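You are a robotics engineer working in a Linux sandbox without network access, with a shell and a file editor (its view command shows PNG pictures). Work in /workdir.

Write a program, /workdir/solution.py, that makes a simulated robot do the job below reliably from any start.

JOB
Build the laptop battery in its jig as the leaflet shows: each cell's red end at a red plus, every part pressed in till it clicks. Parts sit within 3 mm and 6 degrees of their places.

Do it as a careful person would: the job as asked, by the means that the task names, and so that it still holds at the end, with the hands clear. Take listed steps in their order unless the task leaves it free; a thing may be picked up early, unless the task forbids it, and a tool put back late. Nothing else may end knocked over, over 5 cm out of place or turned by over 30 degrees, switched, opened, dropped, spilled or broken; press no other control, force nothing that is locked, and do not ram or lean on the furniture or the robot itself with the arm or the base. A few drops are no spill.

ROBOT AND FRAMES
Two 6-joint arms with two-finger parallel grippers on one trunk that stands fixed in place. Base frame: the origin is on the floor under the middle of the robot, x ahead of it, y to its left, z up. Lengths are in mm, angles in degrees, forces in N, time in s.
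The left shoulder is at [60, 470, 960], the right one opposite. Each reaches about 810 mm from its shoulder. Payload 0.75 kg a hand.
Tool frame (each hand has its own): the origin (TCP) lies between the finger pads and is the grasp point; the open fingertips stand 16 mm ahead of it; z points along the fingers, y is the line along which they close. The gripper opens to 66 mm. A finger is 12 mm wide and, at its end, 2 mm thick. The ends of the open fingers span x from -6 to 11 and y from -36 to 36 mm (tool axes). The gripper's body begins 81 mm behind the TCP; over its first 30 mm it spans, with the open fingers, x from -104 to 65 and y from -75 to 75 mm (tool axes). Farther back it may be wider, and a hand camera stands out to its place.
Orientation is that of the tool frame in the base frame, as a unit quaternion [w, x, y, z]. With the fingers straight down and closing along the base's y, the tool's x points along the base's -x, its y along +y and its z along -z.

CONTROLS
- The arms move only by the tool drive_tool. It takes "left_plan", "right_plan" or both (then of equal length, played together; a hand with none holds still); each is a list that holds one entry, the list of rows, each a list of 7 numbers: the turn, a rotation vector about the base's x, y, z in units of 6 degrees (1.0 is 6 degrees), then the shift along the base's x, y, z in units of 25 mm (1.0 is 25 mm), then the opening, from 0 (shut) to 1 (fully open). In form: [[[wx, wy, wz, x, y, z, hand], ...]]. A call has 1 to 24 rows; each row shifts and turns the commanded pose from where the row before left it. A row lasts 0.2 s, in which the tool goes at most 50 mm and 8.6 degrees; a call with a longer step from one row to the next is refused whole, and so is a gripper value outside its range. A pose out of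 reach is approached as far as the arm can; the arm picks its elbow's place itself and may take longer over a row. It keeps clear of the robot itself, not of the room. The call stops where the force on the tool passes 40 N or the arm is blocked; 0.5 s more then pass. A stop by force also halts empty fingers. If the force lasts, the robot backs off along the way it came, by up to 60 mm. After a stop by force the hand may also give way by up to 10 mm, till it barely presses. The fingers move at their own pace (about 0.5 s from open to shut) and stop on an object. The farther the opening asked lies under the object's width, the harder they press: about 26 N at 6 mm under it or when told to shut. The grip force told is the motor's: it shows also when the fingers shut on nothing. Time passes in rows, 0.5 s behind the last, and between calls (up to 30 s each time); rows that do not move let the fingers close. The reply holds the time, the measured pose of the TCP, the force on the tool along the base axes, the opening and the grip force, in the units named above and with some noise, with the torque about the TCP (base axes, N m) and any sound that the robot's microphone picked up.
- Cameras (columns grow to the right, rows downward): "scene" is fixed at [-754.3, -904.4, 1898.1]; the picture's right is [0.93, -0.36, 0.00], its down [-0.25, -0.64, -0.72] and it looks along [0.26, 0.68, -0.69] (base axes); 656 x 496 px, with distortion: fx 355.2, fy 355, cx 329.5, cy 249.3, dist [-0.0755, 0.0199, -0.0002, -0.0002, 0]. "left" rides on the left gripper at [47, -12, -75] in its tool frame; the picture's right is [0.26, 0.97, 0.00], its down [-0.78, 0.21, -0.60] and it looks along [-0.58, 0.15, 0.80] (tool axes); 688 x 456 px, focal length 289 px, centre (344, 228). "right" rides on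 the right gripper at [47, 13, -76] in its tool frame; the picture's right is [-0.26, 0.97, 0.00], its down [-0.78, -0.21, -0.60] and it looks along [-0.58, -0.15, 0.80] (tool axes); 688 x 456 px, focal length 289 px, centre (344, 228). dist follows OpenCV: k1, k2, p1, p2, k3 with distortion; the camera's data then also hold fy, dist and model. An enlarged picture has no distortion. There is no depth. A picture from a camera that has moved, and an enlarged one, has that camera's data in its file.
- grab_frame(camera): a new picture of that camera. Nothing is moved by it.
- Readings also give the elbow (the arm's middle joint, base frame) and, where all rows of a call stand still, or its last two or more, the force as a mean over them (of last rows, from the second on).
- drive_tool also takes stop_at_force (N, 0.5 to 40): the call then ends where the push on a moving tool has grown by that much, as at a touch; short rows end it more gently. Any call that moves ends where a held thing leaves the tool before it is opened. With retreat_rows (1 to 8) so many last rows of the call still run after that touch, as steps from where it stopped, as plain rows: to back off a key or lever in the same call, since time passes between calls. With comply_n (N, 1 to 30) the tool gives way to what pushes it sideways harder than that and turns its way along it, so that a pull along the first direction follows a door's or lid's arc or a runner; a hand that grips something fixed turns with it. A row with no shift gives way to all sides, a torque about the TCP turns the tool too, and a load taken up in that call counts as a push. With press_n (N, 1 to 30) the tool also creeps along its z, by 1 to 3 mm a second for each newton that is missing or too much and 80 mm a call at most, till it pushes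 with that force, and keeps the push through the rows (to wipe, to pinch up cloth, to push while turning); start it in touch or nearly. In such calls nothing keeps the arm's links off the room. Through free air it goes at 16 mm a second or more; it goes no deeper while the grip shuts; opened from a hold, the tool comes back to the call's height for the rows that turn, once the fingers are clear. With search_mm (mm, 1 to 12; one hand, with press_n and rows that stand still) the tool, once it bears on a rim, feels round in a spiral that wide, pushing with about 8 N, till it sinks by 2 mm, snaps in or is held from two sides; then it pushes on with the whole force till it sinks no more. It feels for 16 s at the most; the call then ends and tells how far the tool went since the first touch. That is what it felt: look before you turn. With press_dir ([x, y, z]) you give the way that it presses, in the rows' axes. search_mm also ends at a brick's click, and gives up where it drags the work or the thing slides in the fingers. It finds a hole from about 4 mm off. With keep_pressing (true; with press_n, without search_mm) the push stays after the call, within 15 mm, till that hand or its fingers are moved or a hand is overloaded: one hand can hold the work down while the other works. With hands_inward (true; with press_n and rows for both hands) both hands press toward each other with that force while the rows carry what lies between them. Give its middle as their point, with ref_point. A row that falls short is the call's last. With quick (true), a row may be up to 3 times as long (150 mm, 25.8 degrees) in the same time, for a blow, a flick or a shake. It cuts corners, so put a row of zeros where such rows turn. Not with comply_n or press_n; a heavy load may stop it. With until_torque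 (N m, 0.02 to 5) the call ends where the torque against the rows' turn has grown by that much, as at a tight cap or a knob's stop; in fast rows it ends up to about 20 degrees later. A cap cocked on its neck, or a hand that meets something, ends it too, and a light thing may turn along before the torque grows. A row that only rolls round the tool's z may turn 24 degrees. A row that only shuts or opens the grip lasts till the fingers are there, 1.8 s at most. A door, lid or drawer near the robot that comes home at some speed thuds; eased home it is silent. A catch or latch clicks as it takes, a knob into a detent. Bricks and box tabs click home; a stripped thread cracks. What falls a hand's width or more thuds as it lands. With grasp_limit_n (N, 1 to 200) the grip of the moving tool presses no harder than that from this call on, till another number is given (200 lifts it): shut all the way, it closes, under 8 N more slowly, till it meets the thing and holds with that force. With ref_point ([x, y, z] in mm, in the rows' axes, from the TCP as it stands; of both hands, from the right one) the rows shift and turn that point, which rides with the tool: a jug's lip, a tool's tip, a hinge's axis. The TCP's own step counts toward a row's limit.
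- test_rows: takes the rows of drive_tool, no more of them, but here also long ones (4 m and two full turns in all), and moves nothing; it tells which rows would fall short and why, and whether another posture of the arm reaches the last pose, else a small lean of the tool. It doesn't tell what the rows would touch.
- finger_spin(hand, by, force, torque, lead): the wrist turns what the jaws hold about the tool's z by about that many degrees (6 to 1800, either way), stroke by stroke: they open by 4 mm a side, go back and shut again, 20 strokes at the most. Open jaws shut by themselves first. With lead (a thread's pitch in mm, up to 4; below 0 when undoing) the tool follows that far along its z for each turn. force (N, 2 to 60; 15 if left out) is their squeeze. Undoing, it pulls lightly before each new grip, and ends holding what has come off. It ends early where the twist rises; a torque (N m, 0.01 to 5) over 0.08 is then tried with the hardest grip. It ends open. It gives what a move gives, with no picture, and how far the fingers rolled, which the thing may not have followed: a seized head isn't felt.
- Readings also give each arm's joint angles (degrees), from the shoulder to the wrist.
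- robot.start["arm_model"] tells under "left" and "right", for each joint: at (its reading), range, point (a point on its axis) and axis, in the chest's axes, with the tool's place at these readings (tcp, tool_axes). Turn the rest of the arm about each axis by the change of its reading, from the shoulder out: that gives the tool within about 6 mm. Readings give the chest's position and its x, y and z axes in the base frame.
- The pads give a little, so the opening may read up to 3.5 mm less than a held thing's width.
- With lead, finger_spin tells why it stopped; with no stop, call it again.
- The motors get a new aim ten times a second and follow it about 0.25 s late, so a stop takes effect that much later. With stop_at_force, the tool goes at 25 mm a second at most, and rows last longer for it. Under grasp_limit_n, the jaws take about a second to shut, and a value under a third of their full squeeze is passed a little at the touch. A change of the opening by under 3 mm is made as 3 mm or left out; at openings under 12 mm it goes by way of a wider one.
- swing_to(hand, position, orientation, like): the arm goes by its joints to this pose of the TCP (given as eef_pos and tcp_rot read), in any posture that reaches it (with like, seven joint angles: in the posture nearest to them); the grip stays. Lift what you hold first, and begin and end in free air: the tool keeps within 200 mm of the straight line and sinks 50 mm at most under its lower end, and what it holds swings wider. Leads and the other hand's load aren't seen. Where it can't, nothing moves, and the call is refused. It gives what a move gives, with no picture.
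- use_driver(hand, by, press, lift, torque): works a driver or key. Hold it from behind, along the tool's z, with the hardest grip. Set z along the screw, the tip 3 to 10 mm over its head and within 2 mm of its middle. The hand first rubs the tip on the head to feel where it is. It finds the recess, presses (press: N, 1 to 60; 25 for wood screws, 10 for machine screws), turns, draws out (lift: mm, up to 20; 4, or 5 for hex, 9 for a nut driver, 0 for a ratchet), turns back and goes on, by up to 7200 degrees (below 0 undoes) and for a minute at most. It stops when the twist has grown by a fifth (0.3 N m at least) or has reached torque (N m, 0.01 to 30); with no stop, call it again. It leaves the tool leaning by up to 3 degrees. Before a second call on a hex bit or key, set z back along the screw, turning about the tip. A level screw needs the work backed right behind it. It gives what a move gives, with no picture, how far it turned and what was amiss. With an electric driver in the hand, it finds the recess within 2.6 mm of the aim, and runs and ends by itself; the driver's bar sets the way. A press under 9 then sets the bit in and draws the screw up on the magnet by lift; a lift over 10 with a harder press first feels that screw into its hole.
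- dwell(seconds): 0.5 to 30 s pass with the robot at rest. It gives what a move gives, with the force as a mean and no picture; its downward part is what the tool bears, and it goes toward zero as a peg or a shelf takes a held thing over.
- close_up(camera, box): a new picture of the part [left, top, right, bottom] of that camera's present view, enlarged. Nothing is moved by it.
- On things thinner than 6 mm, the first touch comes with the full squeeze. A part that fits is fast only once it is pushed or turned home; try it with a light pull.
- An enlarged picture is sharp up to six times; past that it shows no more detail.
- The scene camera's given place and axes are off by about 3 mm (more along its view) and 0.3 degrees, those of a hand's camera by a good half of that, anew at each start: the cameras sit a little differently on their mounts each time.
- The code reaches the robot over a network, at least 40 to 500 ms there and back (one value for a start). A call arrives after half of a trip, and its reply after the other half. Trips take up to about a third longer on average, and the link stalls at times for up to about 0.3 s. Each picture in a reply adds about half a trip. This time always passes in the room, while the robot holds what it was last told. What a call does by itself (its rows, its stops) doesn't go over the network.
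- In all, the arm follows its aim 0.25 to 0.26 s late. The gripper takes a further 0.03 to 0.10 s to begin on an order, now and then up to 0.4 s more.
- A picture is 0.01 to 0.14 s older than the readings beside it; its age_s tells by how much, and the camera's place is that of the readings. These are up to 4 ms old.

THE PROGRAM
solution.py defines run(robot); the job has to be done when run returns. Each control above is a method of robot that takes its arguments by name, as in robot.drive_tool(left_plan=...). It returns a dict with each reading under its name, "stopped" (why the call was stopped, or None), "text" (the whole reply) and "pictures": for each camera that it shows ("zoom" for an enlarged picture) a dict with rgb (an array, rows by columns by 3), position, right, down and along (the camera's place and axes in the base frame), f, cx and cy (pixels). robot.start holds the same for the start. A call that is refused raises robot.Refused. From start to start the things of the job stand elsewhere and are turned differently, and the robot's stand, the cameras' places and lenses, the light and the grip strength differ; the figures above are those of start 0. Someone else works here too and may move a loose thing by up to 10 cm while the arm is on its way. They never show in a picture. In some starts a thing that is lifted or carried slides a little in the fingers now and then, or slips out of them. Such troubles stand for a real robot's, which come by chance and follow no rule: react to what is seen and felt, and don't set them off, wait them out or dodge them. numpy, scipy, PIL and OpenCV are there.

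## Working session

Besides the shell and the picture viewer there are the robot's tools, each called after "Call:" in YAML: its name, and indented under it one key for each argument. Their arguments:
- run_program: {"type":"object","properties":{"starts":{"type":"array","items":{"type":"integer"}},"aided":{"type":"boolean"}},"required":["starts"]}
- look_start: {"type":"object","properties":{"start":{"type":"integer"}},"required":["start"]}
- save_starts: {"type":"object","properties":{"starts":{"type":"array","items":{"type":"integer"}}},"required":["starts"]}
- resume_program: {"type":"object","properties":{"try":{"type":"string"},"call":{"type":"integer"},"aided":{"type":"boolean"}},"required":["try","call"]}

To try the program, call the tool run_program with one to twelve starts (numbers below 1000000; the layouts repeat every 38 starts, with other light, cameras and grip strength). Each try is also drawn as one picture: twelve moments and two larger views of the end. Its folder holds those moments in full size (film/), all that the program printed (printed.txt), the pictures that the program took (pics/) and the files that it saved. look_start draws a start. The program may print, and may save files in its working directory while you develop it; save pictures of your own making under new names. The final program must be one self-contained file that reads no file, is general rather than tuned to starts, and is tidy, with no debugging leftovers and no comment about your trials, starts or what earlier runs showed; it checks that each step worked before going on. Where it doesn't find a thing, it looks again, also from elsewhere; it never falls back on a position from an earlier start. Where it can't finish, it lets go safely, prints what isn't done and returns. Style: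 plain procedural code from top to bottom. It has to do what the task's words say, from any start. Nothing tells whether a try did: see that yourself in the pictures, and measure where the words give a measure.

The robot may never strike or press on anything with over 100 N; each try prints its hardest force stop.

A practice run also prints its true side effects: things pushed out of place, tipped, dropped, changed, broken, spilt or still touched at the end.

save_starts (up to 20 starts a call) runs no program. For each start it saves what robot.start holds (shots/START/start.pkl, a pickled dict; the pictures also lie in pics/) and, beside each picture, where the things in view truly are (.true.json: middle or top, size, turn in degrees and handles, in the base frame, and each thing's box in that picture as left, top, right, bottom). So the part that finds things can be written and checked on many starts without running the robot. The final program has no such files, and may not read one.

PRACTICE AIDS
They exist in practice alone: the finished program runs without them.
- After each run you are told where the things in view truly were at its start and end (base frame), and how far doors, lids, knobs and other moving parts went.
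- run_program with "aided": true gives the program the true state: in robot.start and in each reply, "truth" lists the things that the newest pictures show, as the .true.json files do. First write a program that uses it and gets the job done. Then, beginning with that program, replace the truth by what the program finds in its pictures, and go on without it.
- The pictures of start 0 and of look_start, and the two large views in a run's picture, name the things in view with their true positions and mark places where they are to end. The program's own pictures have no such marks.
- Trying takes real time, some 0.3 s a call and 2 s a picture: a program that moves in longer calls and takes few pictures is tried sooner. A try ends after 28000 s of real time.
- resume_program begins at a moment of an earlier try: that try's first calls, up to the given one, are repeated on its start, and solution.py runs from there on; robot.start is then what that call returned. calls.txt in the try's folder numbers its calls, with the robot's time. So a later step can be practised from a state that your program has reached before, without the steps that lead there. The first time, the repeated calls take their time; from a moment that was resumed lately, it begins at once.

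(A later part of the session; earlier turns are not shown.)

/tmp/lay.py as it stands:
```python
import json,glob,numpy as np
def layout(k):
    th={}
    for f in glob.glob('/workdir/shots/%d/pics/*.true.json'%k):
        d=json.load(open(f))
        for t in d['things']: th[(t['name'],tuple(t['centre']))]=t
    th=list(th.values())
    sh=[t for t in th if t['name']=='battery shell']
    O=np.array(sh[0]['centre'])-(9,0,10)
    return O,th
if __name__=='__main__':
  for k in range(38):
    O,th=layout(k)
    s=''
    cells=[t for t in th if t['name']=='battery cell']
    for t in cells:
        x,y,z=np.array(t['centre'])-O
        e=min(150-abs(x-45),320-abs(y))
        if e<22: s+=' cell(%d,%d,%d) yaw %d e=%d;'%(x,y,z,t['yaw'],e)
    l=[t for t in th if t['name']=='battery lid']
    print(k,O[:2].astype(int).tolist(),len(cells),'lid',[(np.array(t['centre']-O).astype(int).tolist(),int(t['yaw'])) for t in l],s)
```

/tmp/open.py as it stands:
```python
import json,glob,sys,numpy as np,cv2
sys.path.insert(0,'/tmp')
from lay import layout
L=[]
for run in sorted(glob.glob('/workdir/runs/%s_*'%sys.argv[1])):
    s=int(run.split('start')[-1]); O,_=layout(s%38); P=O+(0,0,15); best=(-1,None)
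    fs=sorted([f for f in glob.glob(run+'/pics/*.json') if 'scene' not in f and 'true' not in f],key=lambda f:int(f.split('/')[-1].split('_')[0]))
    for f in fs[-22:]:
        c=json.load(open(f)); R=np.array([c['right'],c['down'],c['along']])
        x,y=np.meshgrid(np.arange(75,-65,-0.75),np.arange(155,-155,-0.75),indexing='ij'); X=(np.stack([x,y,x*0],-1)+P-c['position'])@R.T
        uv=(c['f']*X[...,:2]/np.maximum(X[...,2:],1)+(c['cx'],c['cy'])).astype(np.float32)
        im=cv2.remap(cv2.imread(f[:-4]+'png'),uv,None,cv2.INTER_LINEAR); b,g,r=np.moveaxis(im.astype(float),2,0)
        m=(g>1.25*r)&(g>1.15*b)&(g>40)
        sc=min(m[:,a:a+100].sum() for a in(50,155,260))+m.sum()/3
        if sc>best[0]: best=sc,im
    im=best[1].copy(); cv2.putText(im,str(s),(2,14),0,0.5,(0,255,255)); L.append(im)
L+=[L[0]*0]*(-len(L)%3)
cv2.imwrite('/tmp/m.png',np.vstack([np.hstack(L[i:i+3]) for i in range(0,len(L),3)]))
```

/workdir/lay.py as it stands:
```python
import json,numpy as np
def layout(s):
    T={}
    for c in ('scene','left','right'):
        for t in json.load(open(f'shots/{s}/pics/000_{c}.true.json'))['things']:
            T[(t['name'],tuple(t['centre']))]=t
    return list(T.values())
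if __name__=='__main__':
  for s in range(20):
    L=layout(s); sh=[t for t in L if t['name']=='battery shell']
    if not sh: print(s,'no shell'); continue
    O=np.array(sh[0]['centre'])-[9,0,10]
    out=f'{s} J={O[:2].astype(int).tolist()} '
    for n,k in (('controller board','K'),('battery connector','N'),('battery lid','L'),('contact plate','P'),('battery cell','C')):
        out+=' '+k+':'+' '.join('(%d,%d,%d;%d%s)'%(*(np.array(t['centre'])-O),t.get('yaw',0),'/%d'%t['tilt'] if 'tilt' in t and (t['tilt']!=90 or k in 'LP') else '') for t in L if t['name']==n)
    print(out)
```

Call:
run_program:
  starts: [1048,1049,1050,1051,1052,1053,1054,1055,1056,1057,1058,1059]

```text
start 1048: the program ran to its end; ended at 1437 s after 709 calls; force stops 0; side effects: none; picture: runs/072_start1048/film.png
truly, at the start (base frame, mm): controller board middle [540.0, -311.0, 750.0], turned -82.0 degrees; battery connector middle [365.0, -164.0, 753.0], turned 60.0 degrees; contact plate middle [378.0, -203.0, 757.0], turned -90.0 degrees; contact plate middle [378.0, -253.0, 757.0], turned -90.0 degrees; battery cell middle [379.0, 339.0, 749.0], turned -2.0 degrees; battery cell middle [418.0, 242.0, 757.0], turned 90.0 degrees; battery cell middle [487.0, 243.0, 757.0], turned -179.0 degrees; battery cell middle [328.0, 173.0, 757.0], turned 154.0 degrees; battery cell middle [418.0, 152.0, 757.0], turned -90.0 degrees; battery cell middle [514.0, 139.0, 757.0], turned -138.0 degrees; battery lid middle [580.0, -97.0, 755.0], turned -49.0 degrees; battery shell middle [427.0, -28.0, 758.0], turned -90.0 degrees; battery parts board middle [463.0, -28.0, 748.0], turned -90.0 degrees
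truly, at the end (base frame, mm): battery connector middle [456.0, -29.0, 760.0], turned -90.0 degrees; battery lid middle [419.0, -29.0, 767.0], turned -90.0 degrees; yellow plug middle [612.0, -727.0, 745.0], turned -90.0 degrees
The battery is built.

start 1049: the program ran to its end; ended at 1488 s after 767 calls; force stops 0; side effects: none; picture: runs/072_start1049/film.png
truly, at the start (base frame, mm): controller board middle [367.0, -277.0, 750.0], turned -92.0 degrees; battery connector middle [449.0, -258.0, 753.0], turned 52.0 degrees; contact plate middle [328.0, -203.0, 757.0], turned -90.0 degrees; contact plate middle [328.0, -253.0, 757.0], turned -90.0 degrees; battery cell middle [368.0, 242.0, 757.0], turned 90.0 degrees; battery cell middle [440.0, 233.0, 757.0], turned -93.0 degrees; battery cell middle [276.0, 90.0, 757.0], turned -124.0 degrees; battery cell middle [368.0, 152.0, 757.0], turned -90.0 degrees; battery cell middle [489.0, 130.0, 757.0], turned -18.0 degrees; battery lid middle [541.0, -38.0, 755.0], turned -149.0 degrees; battery shell middle [377.0, -28.0, 758.0], turned -90.0 degrees; battery parts board middle [413.0, -28.0, 748.0], turned -90.0 degrees
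truly, at the end (base frame, mm): controller board middle [391.0, -28.0, 760.0], turned -90.0 degrees; battery connector middle [406.0, -28.0, 760.0], turned -90.0 degrees; contact plate middle [364.0, -63.0, 760.0], turned -90.0 degrees; contact plate middle [364.0, 8.0, 760.0], turned -90.0 degrees; battery cell middle [353.0, -99.0, 760.0], turned -90.0 degrees; battery cell middle [353.0, -28.0, 760.0], turned -90.0 degrees; battery cell middle [353.0, 43.0, 760.0], turned -90.0 degrees; battery cell middle [375.0, -99.0, 760.0], turned -90.0 degrees; battery cell middle [375.0, -28.0, 760.0], turned -90.0 degrees; battery cell middle [375.0, 43.0, 760.0], turned -90.0 degrees; battery lid middle [369.0, -28.0, 767.0], turned -90.0 degrees; yellow plug middle [563.0, -727.0, 745.0], turned -90.0 degrees
The battery is built.

start 1050: the program ran to its end; ended at 1579 s after 769 calls; force stops 0; side effects: none; picture: runs/072_start1050/film.png
truly, at the start (base frame, mm): controller board middle [322.0, -137.0, 750.0], turned -140.0 degrees; battery connector middle [527.0, -425.0, 753.0], turned -115.0 degrees; contact plate middle [378.0, -303.0, 757.0], turned -90.0 degrees; contact plate middle [378.0, -353.0, 757.0], turned -90.0 degrees; battery cell middle [368.0, 142.0, 757.0], turned -90.0 degrees; battery cell middle [418.0, 142.0, 757.0], turned 90.0 degrees; battery cell middle [466.0, 235.0, 749.0], turned 32.0 degrees; battery cell middle [261.0, 3.0, 749.0], turned -29.0 degrees; battery cell middle [418.0, 52.0, 757.0], turned -90.0 degrees; battery cell middle [468.0, 52.0, 757.0], turned -90.0 degrees; battery lid middle [598.0, -51.0, 755.0], turned -106.0 degrees; battery shell middle [427.0, -128.0, 758.0], turned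 -90.0 degrees; battery parts board middle [463.0, -128.0, 748.0], turned -90.0 degrees
truly, at the end (base frame, mm): controller board middle [441.0, -128.0, 760.0], turned 90.0 degrees; contact plate middle [414.0, -92.0, 760.0], turned -90.0 degrees; battery cell middle [403.0, -128.0, 760.0], turned -90.0 degrees; battery cell middle [403.0, -57.0, 760.0], turned -90.0 degrees; battery cell middle [425.0, -57.0, 760.0], turned -90.0 degrees; battery lid middle [419.0, -128.0, 767.0], turned -90.0 degrees; battery shell middle [428.0, -128.0, 758.0], turned -90.0 degrees
The battery is built.

start 1051: the program ran to its end; ended at 1578 s after 764 calls; force stops 0; side effects: none; picture: runs/072_start1051/film.png
truly, at the start (base frame, mm): controller board middle [340.0, -358.0, 748.0], turned -95.0 degrees; battery connector middle [396.0, -298.0, 753.0], turned 57.0 degrees; contact plate middle [378.0, -203.0, 757.0], turned -90.0 degrees; contact plate middle [378.0, -253.0, 757.0], turned -90.0 degrees; battery cell middle [361.0, 319.0, 753.0], turned 100.0 degrees; battery cell middle [418.0, 242.0, 757.0], turned 90.0 degrees; battery cell middle [505.0, 380.0, 749.0], turned -2.0 degrees; battery cell middle [317.0, 164.0, 757.0], turned -79.0 degrees; battery cell middle [418.0, 152.0, 757.0], turned -90.0 degrees; battery cell middle [468.0, 152.0, 757.0], turned -90.0 degrees; battery lid middle [545.0, -127.0, 755.0], turned -74.0 degrees; battery shell middle [427.0, -28.0, 758.0], turned -90.0 degrees; battery parts board middle [463.0, -28.0, 748.0], turned -90.0 degrees
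truly, at the end (base frame, mm): controller board middle [440.0, -28.0, 760.0], turned 90.0 degrees; contact plate middle [414.0, -63.0, 760.0], turned -90.0 degrees; contact plate middle [414.0, 8.0, 760.0], turned 90.0 degrees; battery cell middle [403.0, -28.0, 760.0], turned -90.0 degrees; battery cell middle [403.0, -99.0, 760.0], turned -90.0 degrees; battery cell middle [403.0, 43.0, 760.0], turned -90.0 degrees; battery cell middle [425.0, 43.0, 760.0], turned -90.0 degrees; battery cell middle [425.0, -99.0, 760.0], turned -90.0 degrees; battery cell middle [425.0, -28.0, 760.0], turned -89.0 degrees; battery lid middle [418.0, -28.0, 767.0], turned -90.0 degrees; yellow plug middle [612.0, -727.0, 745.0], turned -90.0 degrees
The battery is built.

start 1052: the program ran to its end; ended at 1861 s after 850 calls; force stops 0; side effects: none; picture: runs/072_start1052/film.png
truly, at the start (base frame, mm): controller board middle [513.0, -258.0, 750.0], turned -147.0 degrees; battery connector middle [324.0, -331.0, 745.0], turned -27.0 degrees; contact plate middle [378.0, -153.0, 757.0], turned -90.0 degrees; contact plate middle [378.0, -203.0, 757.0], turned -90.0 degrees; battery cell middle [336.0, 243.0, 757.0], turned 15.0 degrees; battery cell middle [418.0, 292.0, 757.0], turned 90.0 degrees; battery cell middle [496.0, 302.0, 757.0], turned 18.0 degrees; battery cell middle [326.0, 139.0, 757.0], turned 35.0 degrees; battery cell middle [418.0, 202.0, 757.0], turned -90.0 degrees; battery cell middle [468.0, 202.0, 757.0], turned -90.0 degrees; battery lid middle [622.0, -60.0, 754.0], turned -59.0 degrees; battery shell middle [427.0, 22.0, 758.0], turned -90.0 degrees; battery parts board middle [463.0, 22.0, 748.0], turned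 -90.0 degrees
truly, at the end (base frame, mm): battery connector middle [456.0, 23.0, 760.0], turned -90.0 degrees; battery lid middle [419.0, 23.0, 767.0], turned -90.0 degrees; yellow plug middle [613.0, -677.0, 745.0], turned -90.0 degrees
The battery is built.

start 1053: the program ran to its end; ended at 1481 s after 750 calls; force stops 0; side effects: none; picture: runs/072_start1053/film.png
truly, at the start (base frame, mm): controller board middle [522.0, -201.0, 750.0], turned -81.0 degrees; battery connector middle [339.0, -59.0, 753.0], turned 115.0 degrees; contact plate middle [378.0, -103.0, 757.0], turned -90.0 degrees; contact plate middle [378.0, -153.0, 757.0], turned -90.0 degrees; battery cell middle [345.0, 295.0, 757.0], turned -154.0 degrees; battery cell middle [418.0, 342.0, 757.0], turned 90.0 degrees; battery cell middle [468.0, 342.0, 757.0], turned -90.0 degrees; battery cell middle [264.0, 223.0, 749.0], turned 33.0 degrees; battery cell middle [418.0, 252.0, 757.0], turned -90.0 degrees; battery cell middle [513.0, 228.0, 757.0], turned -159.0 degrees; battery lid middle [548.0, 72.0, 755.0], turned -90.0 degrees; battery shell middle [427.0, 72.0, 758.0], turned -90.0 degrees; battery parts board middle [463.0, 72.0, 748.0], turned -90.0 degrees
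truly, at the end (base frame, mm): battery connector middle [456.0, 71.0, 760.0], turned -90.0 degrees; battery lid middle [419.0, 71.0, 767.0], turned -90.0 degrees; yellow plug middle [612.0, -627.0, 745.0], turned -90.0 degrees
The battery is built.

start 1054: the program ran to its end; ended at 1698 s after 806 calls; force stops 0; side effects: none; picture: runs/072_start1054/film.png
truly, at the start (base frame, mm): controller board middle [344.0, -20.0, 750.0], turned 111.0 degrees; battery connector middle [346.0, -262.0, 749.0], turned -151.0 degrees; contact plate middle [378.0, -103.0, 757.0], turned -90.0 degrees; contact plate middle [378.0, -153.0, 757.0], turned -90.0 degrees; battery cell middle [314.0, 326.0, 757.0], turned 100.0 degrees; battery cell middle [418.0, 342.0, 757.0], turned 90.0 degrees; battery cell middle [468.0, 342.0, 757.0], turned -90.0 degrees; battery cell middle [343.0, 136.0, 757.0], turned 18.0 degrees; battery cell middle [390.0, 245.0, 757.0], turned 81.0 degrees; battery cell middle [508.0, 224.0, 757.0], turned 38.0 degrees; battery lid middle [548.0, -25.0, 755.0], turned 102.0 degrees; battery shell middle [427.0, 72.0, 758.0], turned -90.0 degrees; battery parts board middle [463.0, 72.0, 748.0], turned -90.0 degrees
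truly, at the end (base frame, mm): battery connector middle [455.0, 72.0, 760.0], turned -90.0 degrees; battery lid middle [418.0, 72.0, 767.0], turned -90.0 degrees; yellow plug middle [612.0, -627.0, 745.0], turned -90.0 degrees
The battery is built.

start 1055: the program ran to its end; ended at 1544 s after 760 calls; force stops 0; side effects: none; picture: runs/072_start1055/film.png
truly, at the start (base frame, mm): controller board middle [531.0, -329.0, 750.0], turned 96.0 degrees; battery connector middle [305.0, -309.0, 750.0], turned -107.0 degrees; contact plate middle [378.0, -303.0, 757.0], turned -90.0 degrees; contact plate middle [378.0, -353.0, 757.0], turned -90.0 degrees; battery cell middle [370.0, 201.0, 755.0], turned -95.0 degrees; battery cell middle [431.0, 235.0, 749.0], turned 53.0 degrees; battery cell middle [468.0, 142.0, 757.0], turned -90.0 degrees; battery cell middle [368.0, 52.0, 757.0], turned 90.0 degrees; battery cell middle [418.0, 52.0, 757.0], turned -90.0 degrees; battery cell middle [528.0, 35.0, 757.0], turned -163.0 degrees; battery lid middle [625.0, -169.0, 753.0], turned 85.0 degrees; battery shell middle [427.0, -128.0, 758.0], turned -90.0 degrees; battery parts board middle [463.0, -128.0, 748.0], turned -90.0 degrees
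truly, at the end (base frame, mm): controller board middle [441.0, -128.0, 760.0], turned 90.0 degrees; contact plate middle [414.0, -93.0, 760.0], turned -90.0 degrees; battery cell middle [403.0, -128.0, 760.0], turned -90.0 degrees; battery cell middle [403.0, -57.0, 760.0], turned -90.0 degrees; battery cell middle [425.0, -128.0, 760.0], turned -90.0 degrees; battery cell middle [425.0, -57.0, 760.0], turned -90.0 degrees; battery lid middle [419.0, -128.0, 767.0], turned -90.0 degrees; battery shell middle [428.0, -128.0, 758.0], turned -90.0 degrees
The battery is built.

start 1056: the program ran to its end; ended at 1513 s after 740 calls; force stops 0; side effects: none; picture: runs/072_start1056/film.png
truly, at the start (base frame, mm): controller board middle [270.0, -288.0, 750.0], turned -71.0 degrees; battery connector middle [274.0, -167.0, 753.0], turned 88.0 degrees; contact plate middle [328.0, -253.0, 757.0], turned -90.0 degrees; contact plate middle [328.0, -303.0, 757.0], turned -90.0 degrees; battery cell middle [318.0, 192.0, 757.0], turned -90.0 degrees; battery cell middle [368.0, 192.0, 757.0], turned 90.0 degrees; battery cell middle [497.0, 313.0, 749.0], turned -26.0 degrees; battery cell middle [318.0, 102.0, 757.0], turned 90.0 degrees; battery cell middle [368.0, 102.0, 757.0], turned -90.0 degrees; battery cell middle [512.0, 95.0, 757.0], turned -113.0 degrees; battery lid middle [533.0, -97.0, 755.0], turned -70.0 degrees; battery shell middle [377.0, -78.0, 758.0], turned -90.0 degrees; battery parts board middle [413.0, -78.0, 748.0], turned -90.0 degrees
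truly, at the end (base frame, mm): controller board middle [390.0, -77.0, 760.0], turned 90.0 degrees; contact plate middle [364.0, -113.0, 760.0], turned -89.0 degrees; contact plate middle [364.0, -42.0, 760.0], turned -90.0 degrees; battery cell middle [353.0, -77.0, 760.0], turned -90.0 degrees; battery cell middle [353.0, -148.0, 760.0], turned -90.0 degrees; battery cell middle [353.0, -6.0, 760.0], turned -90.0 degrees; battery cell middle [375.0, -77.0, 760.0], turned -90.0 degrees; battery cell middle [375.0, -148.0, 760.0], turned -90.0 degrees; battery cell middle [375.0, -6.0, 760.0], turned -90.0 degrees; battery lid middle [368.0, -77.0, 767.0], turned -90.0 degrees; yellow plug middle [562.0, -777.0, 745.0], turned -90.0 degrees
The battery is built.

start 1057: the program ran to its end; ended at 1424 s after 802 calls; force stops 0; side effects: none; picture: runs/072_start1057/film.png
truly, at the start (base frame, mm): controller board middle [513.0, -253.0, 757.0], turned -90.0 degrees; battery connector middle [412.0, -372.0, 745.0], turned -78.0 degrees; contact plate middle [428.0, -203.0, 757.0], turned -90.0 degrees; contact plate middle [428.0, -253.0, 757.0], turned -90.0 degrees; battery cell middle [400.0, 341.0, 749.0], turned -173.0 degrees; battery cell middle [468.0, 242.0, 757.0], turned 90.0 degrees; battery cell middle [539.0, 331.0, 749.0], turned -162.0 degrees; battery cell middle [410.0, 195.0, 757.0], turned 180.0 degrees; battery cell middle [468.0, 152.0, 757.0], turned -90.0 degrees; battery cell middle [518.0, 152.0, 757.0], turned -90.0 degrees; battery lid middle [644.0, -175.0, 755.0], turned -124.0 degrees; battery shell middle [477.0, -28.0, 758.0], turned -90.0 degrees; battery parts board middle [513.0, -28.0,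 748.0], turned -90.0 degrees
truly, at the end (base frame, mm): controller board middle [491.0, -28.0, 760.0], turned -90.0 degrees; battery connector middle [506.0, -28.0, 760.0], turned -90.0 degrees; contact plate middle [464.0, -63.0, 760.0], turned -90.0 degrees; contact plate middle [464.0, 8.0, 760.0], turned 90.0 degrees; battery cell middle [453.0, 43.0, 760.0], turned -90.0 degrees; battery cell middle [453.0, -28.0, 760.0], turned -90.0 degrees; battery cell middle [475.0, 43.0, 760.0], turned -90.0 degrees; battery cell middle [475.0, -99.0, 760.0], turned -90.0 degrees; battery cell middle [475.0, -28.0, 760.0], turned -90.0 degrees; battery lid middle [469.0, -28.0, 767.0], turned -90.0 degrees
The battery is built.

start 1058: the program ran to its end; ended at 1410 s after 716 calls; force stops 0; side effects: none; picture: runs/072_start1058/film.png
truly, at the start (base frame, mm): controller board middle [257.0, -41.0, 750.0], turned 77.0 degrees; battery connector middle [429.0, -243.0, 753.0], turned -165.0 degrees; contact plate middle [278.0, -153.0, 757.0], turned -90.0 degrees; contact plate middle [278.0, -203.0, 757.0], turned -90.0 degrees; battery cell middle [297.0, 386.0, 749.0], turned 31.0 degrees; battery cell middle [318.0, 292.0, 757.0], turned 90.0 degrees; battery cell middle [381.0, 384.0, 749.0], turned 119.0 degrees; battery cell middle [268.0, 202.0, 757.0], turned 90.0 degrees; battery cell middle [318.0, 202.0, 757.0], turned -90.0 degrees; battery cell middle [475.0, 205.0, 757.0], turned -159.0 degrees; battery lid middle [471.0, 46.0, 755.0], turned -110.0 degrees; battery shell middle [327.0, 22.0, 758.0], turned -90.0 degrees; battery parts board middle [363.0, 22.0, 748.0], turned -90.0 degrees; battery leaflet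 middle [693.0, -46.0, 873.0], turned -78.0 degrees
truly, at the end (base frame, mm): battery connector middle [355.0, 22.0, 760.0], turned -90.0 degrees; battery lid middle [318.0, 22.0, 767.0], turned -90.0 degrees; yellow plug middle [513.0, -677.0, 745.0], turned -90.0 degrees
The battery is built.

start 1059: the program ran to its end; ended at 1760 s after 792 calls; force stops 0; side effects: none; picture: runs/072_start1059/film.png
truly, at the start (base frame, mm): controller board middle [432.0, -328.0, 750.0], turned 80.0 degrees; battery connector middle [537.0, -318.0, 753.0], turned -52.0 degrees; contact plate middle [378.0, -303.0, 757.0], turned -90.0 degrees; contact plate middle [378.0, -353.0, 757.0], turned -90.0 degrees; battery cell middle [319.0, 92.0, 757.0], turned 53.0 degrees; battery cell middle [418.0, 142.0, 757.0], turned 90.0 degrees; battery cell middle [492.0, 177.0, 757.0], turned -58.0 degrees; battery cell middle [368.0, 52.0, 757.0], turned 90.0 degrees; battery cell middle [418.0, 52.0, 757.0], turned -90.0 degrees; battery cell middle [468.0, 52.0, 757.0], turned -90.0 degrees; battery lid middle [560.0, -44.0, 755.0], turned 93.0 degrees; battery shell middle [427.0, -128.0, 758.0], turned -90.0 degrees; battery parts board middle [463.0, -128.0, 748.0], turned -90.0 degrees; battery leaflet middle [790.0, -194.0, 873.0], turned -82.0 degrees
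truly, at the end (base frame, mm): controller board middle [440.0, -127.0, 760.0], turned 90.0 degrees; battery connector middle [455.0, -127.0, 760.0], turned 90.0 degrees; contact plate middle [414.0, -163.0, 760.0], turned -90.0 degrees; contact plate middle [414.0, -92.0, 760.0], turned -90.0 degrees; battery cell middle [403.0, -198.0, 760.0], turned -90.0 degrees; battery cell middle [403.0, -127.0, 760.0], turned -90.0 degrees; battery cell middle [403.0, -56.0, 760.0], turned -90.0 degrees; battery cell middle [425.0, -56.0, 760.0], turned -90.0 degrees; battery cell middle [425.0, -198.0, 760.0], turned -90.0 degrees; battery cell middle [425.0, -127.0, 760.0], turned -90.0 degrees; battery lid middle [418.0, -127.0, 767.0], turned -90.0 degrees; battery shell middle [427.0, -127.0, 758.0], turned -90.0 degrees; battery parts board middle [463.0, -128.0, 748.0], turned -90.0 degrees
The battery is built.
```

```bash
cd /workdir && cmp solution.py final_069.py && echo same && wc -l solution.py && python -c "import ast;ast.parse(open('solution.py').read());print('parses')" && grep -nE "open\(|truth|pickle|np\.save|imwrite|\.save\(" solution.py; grep -n "print(" solution.py; python /tmp/open.py 072; ls -la /tmp/m.png
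```

```text
same
1992 solution.py
parses
1971:        print("The jig was not found.")
1986:        print("The robot refused a call:", refusal)
1992:    print("Not done: " + ", ".join(kind for kind, _ in steps) if steps else "The battery is built.")
-rw-r--r-- 1 agent agent 1175719 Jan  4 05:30 /tmp/m.png
```

View /tmp/m.png

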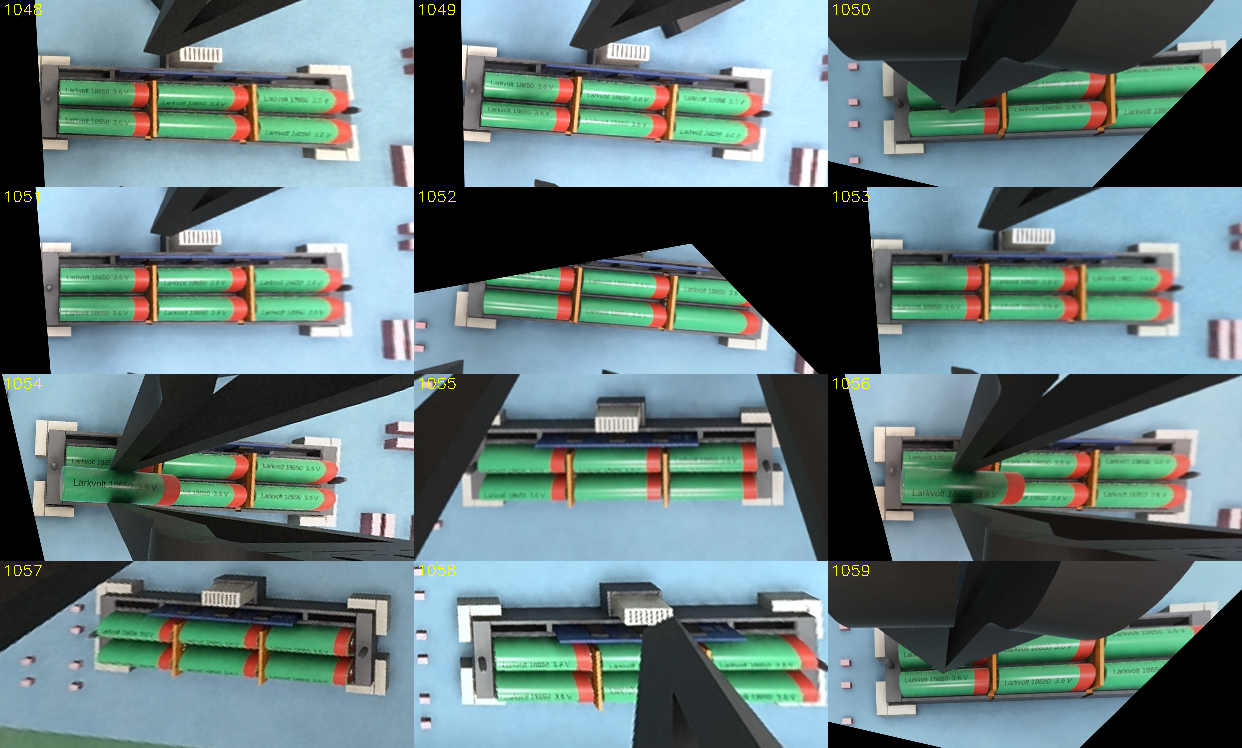

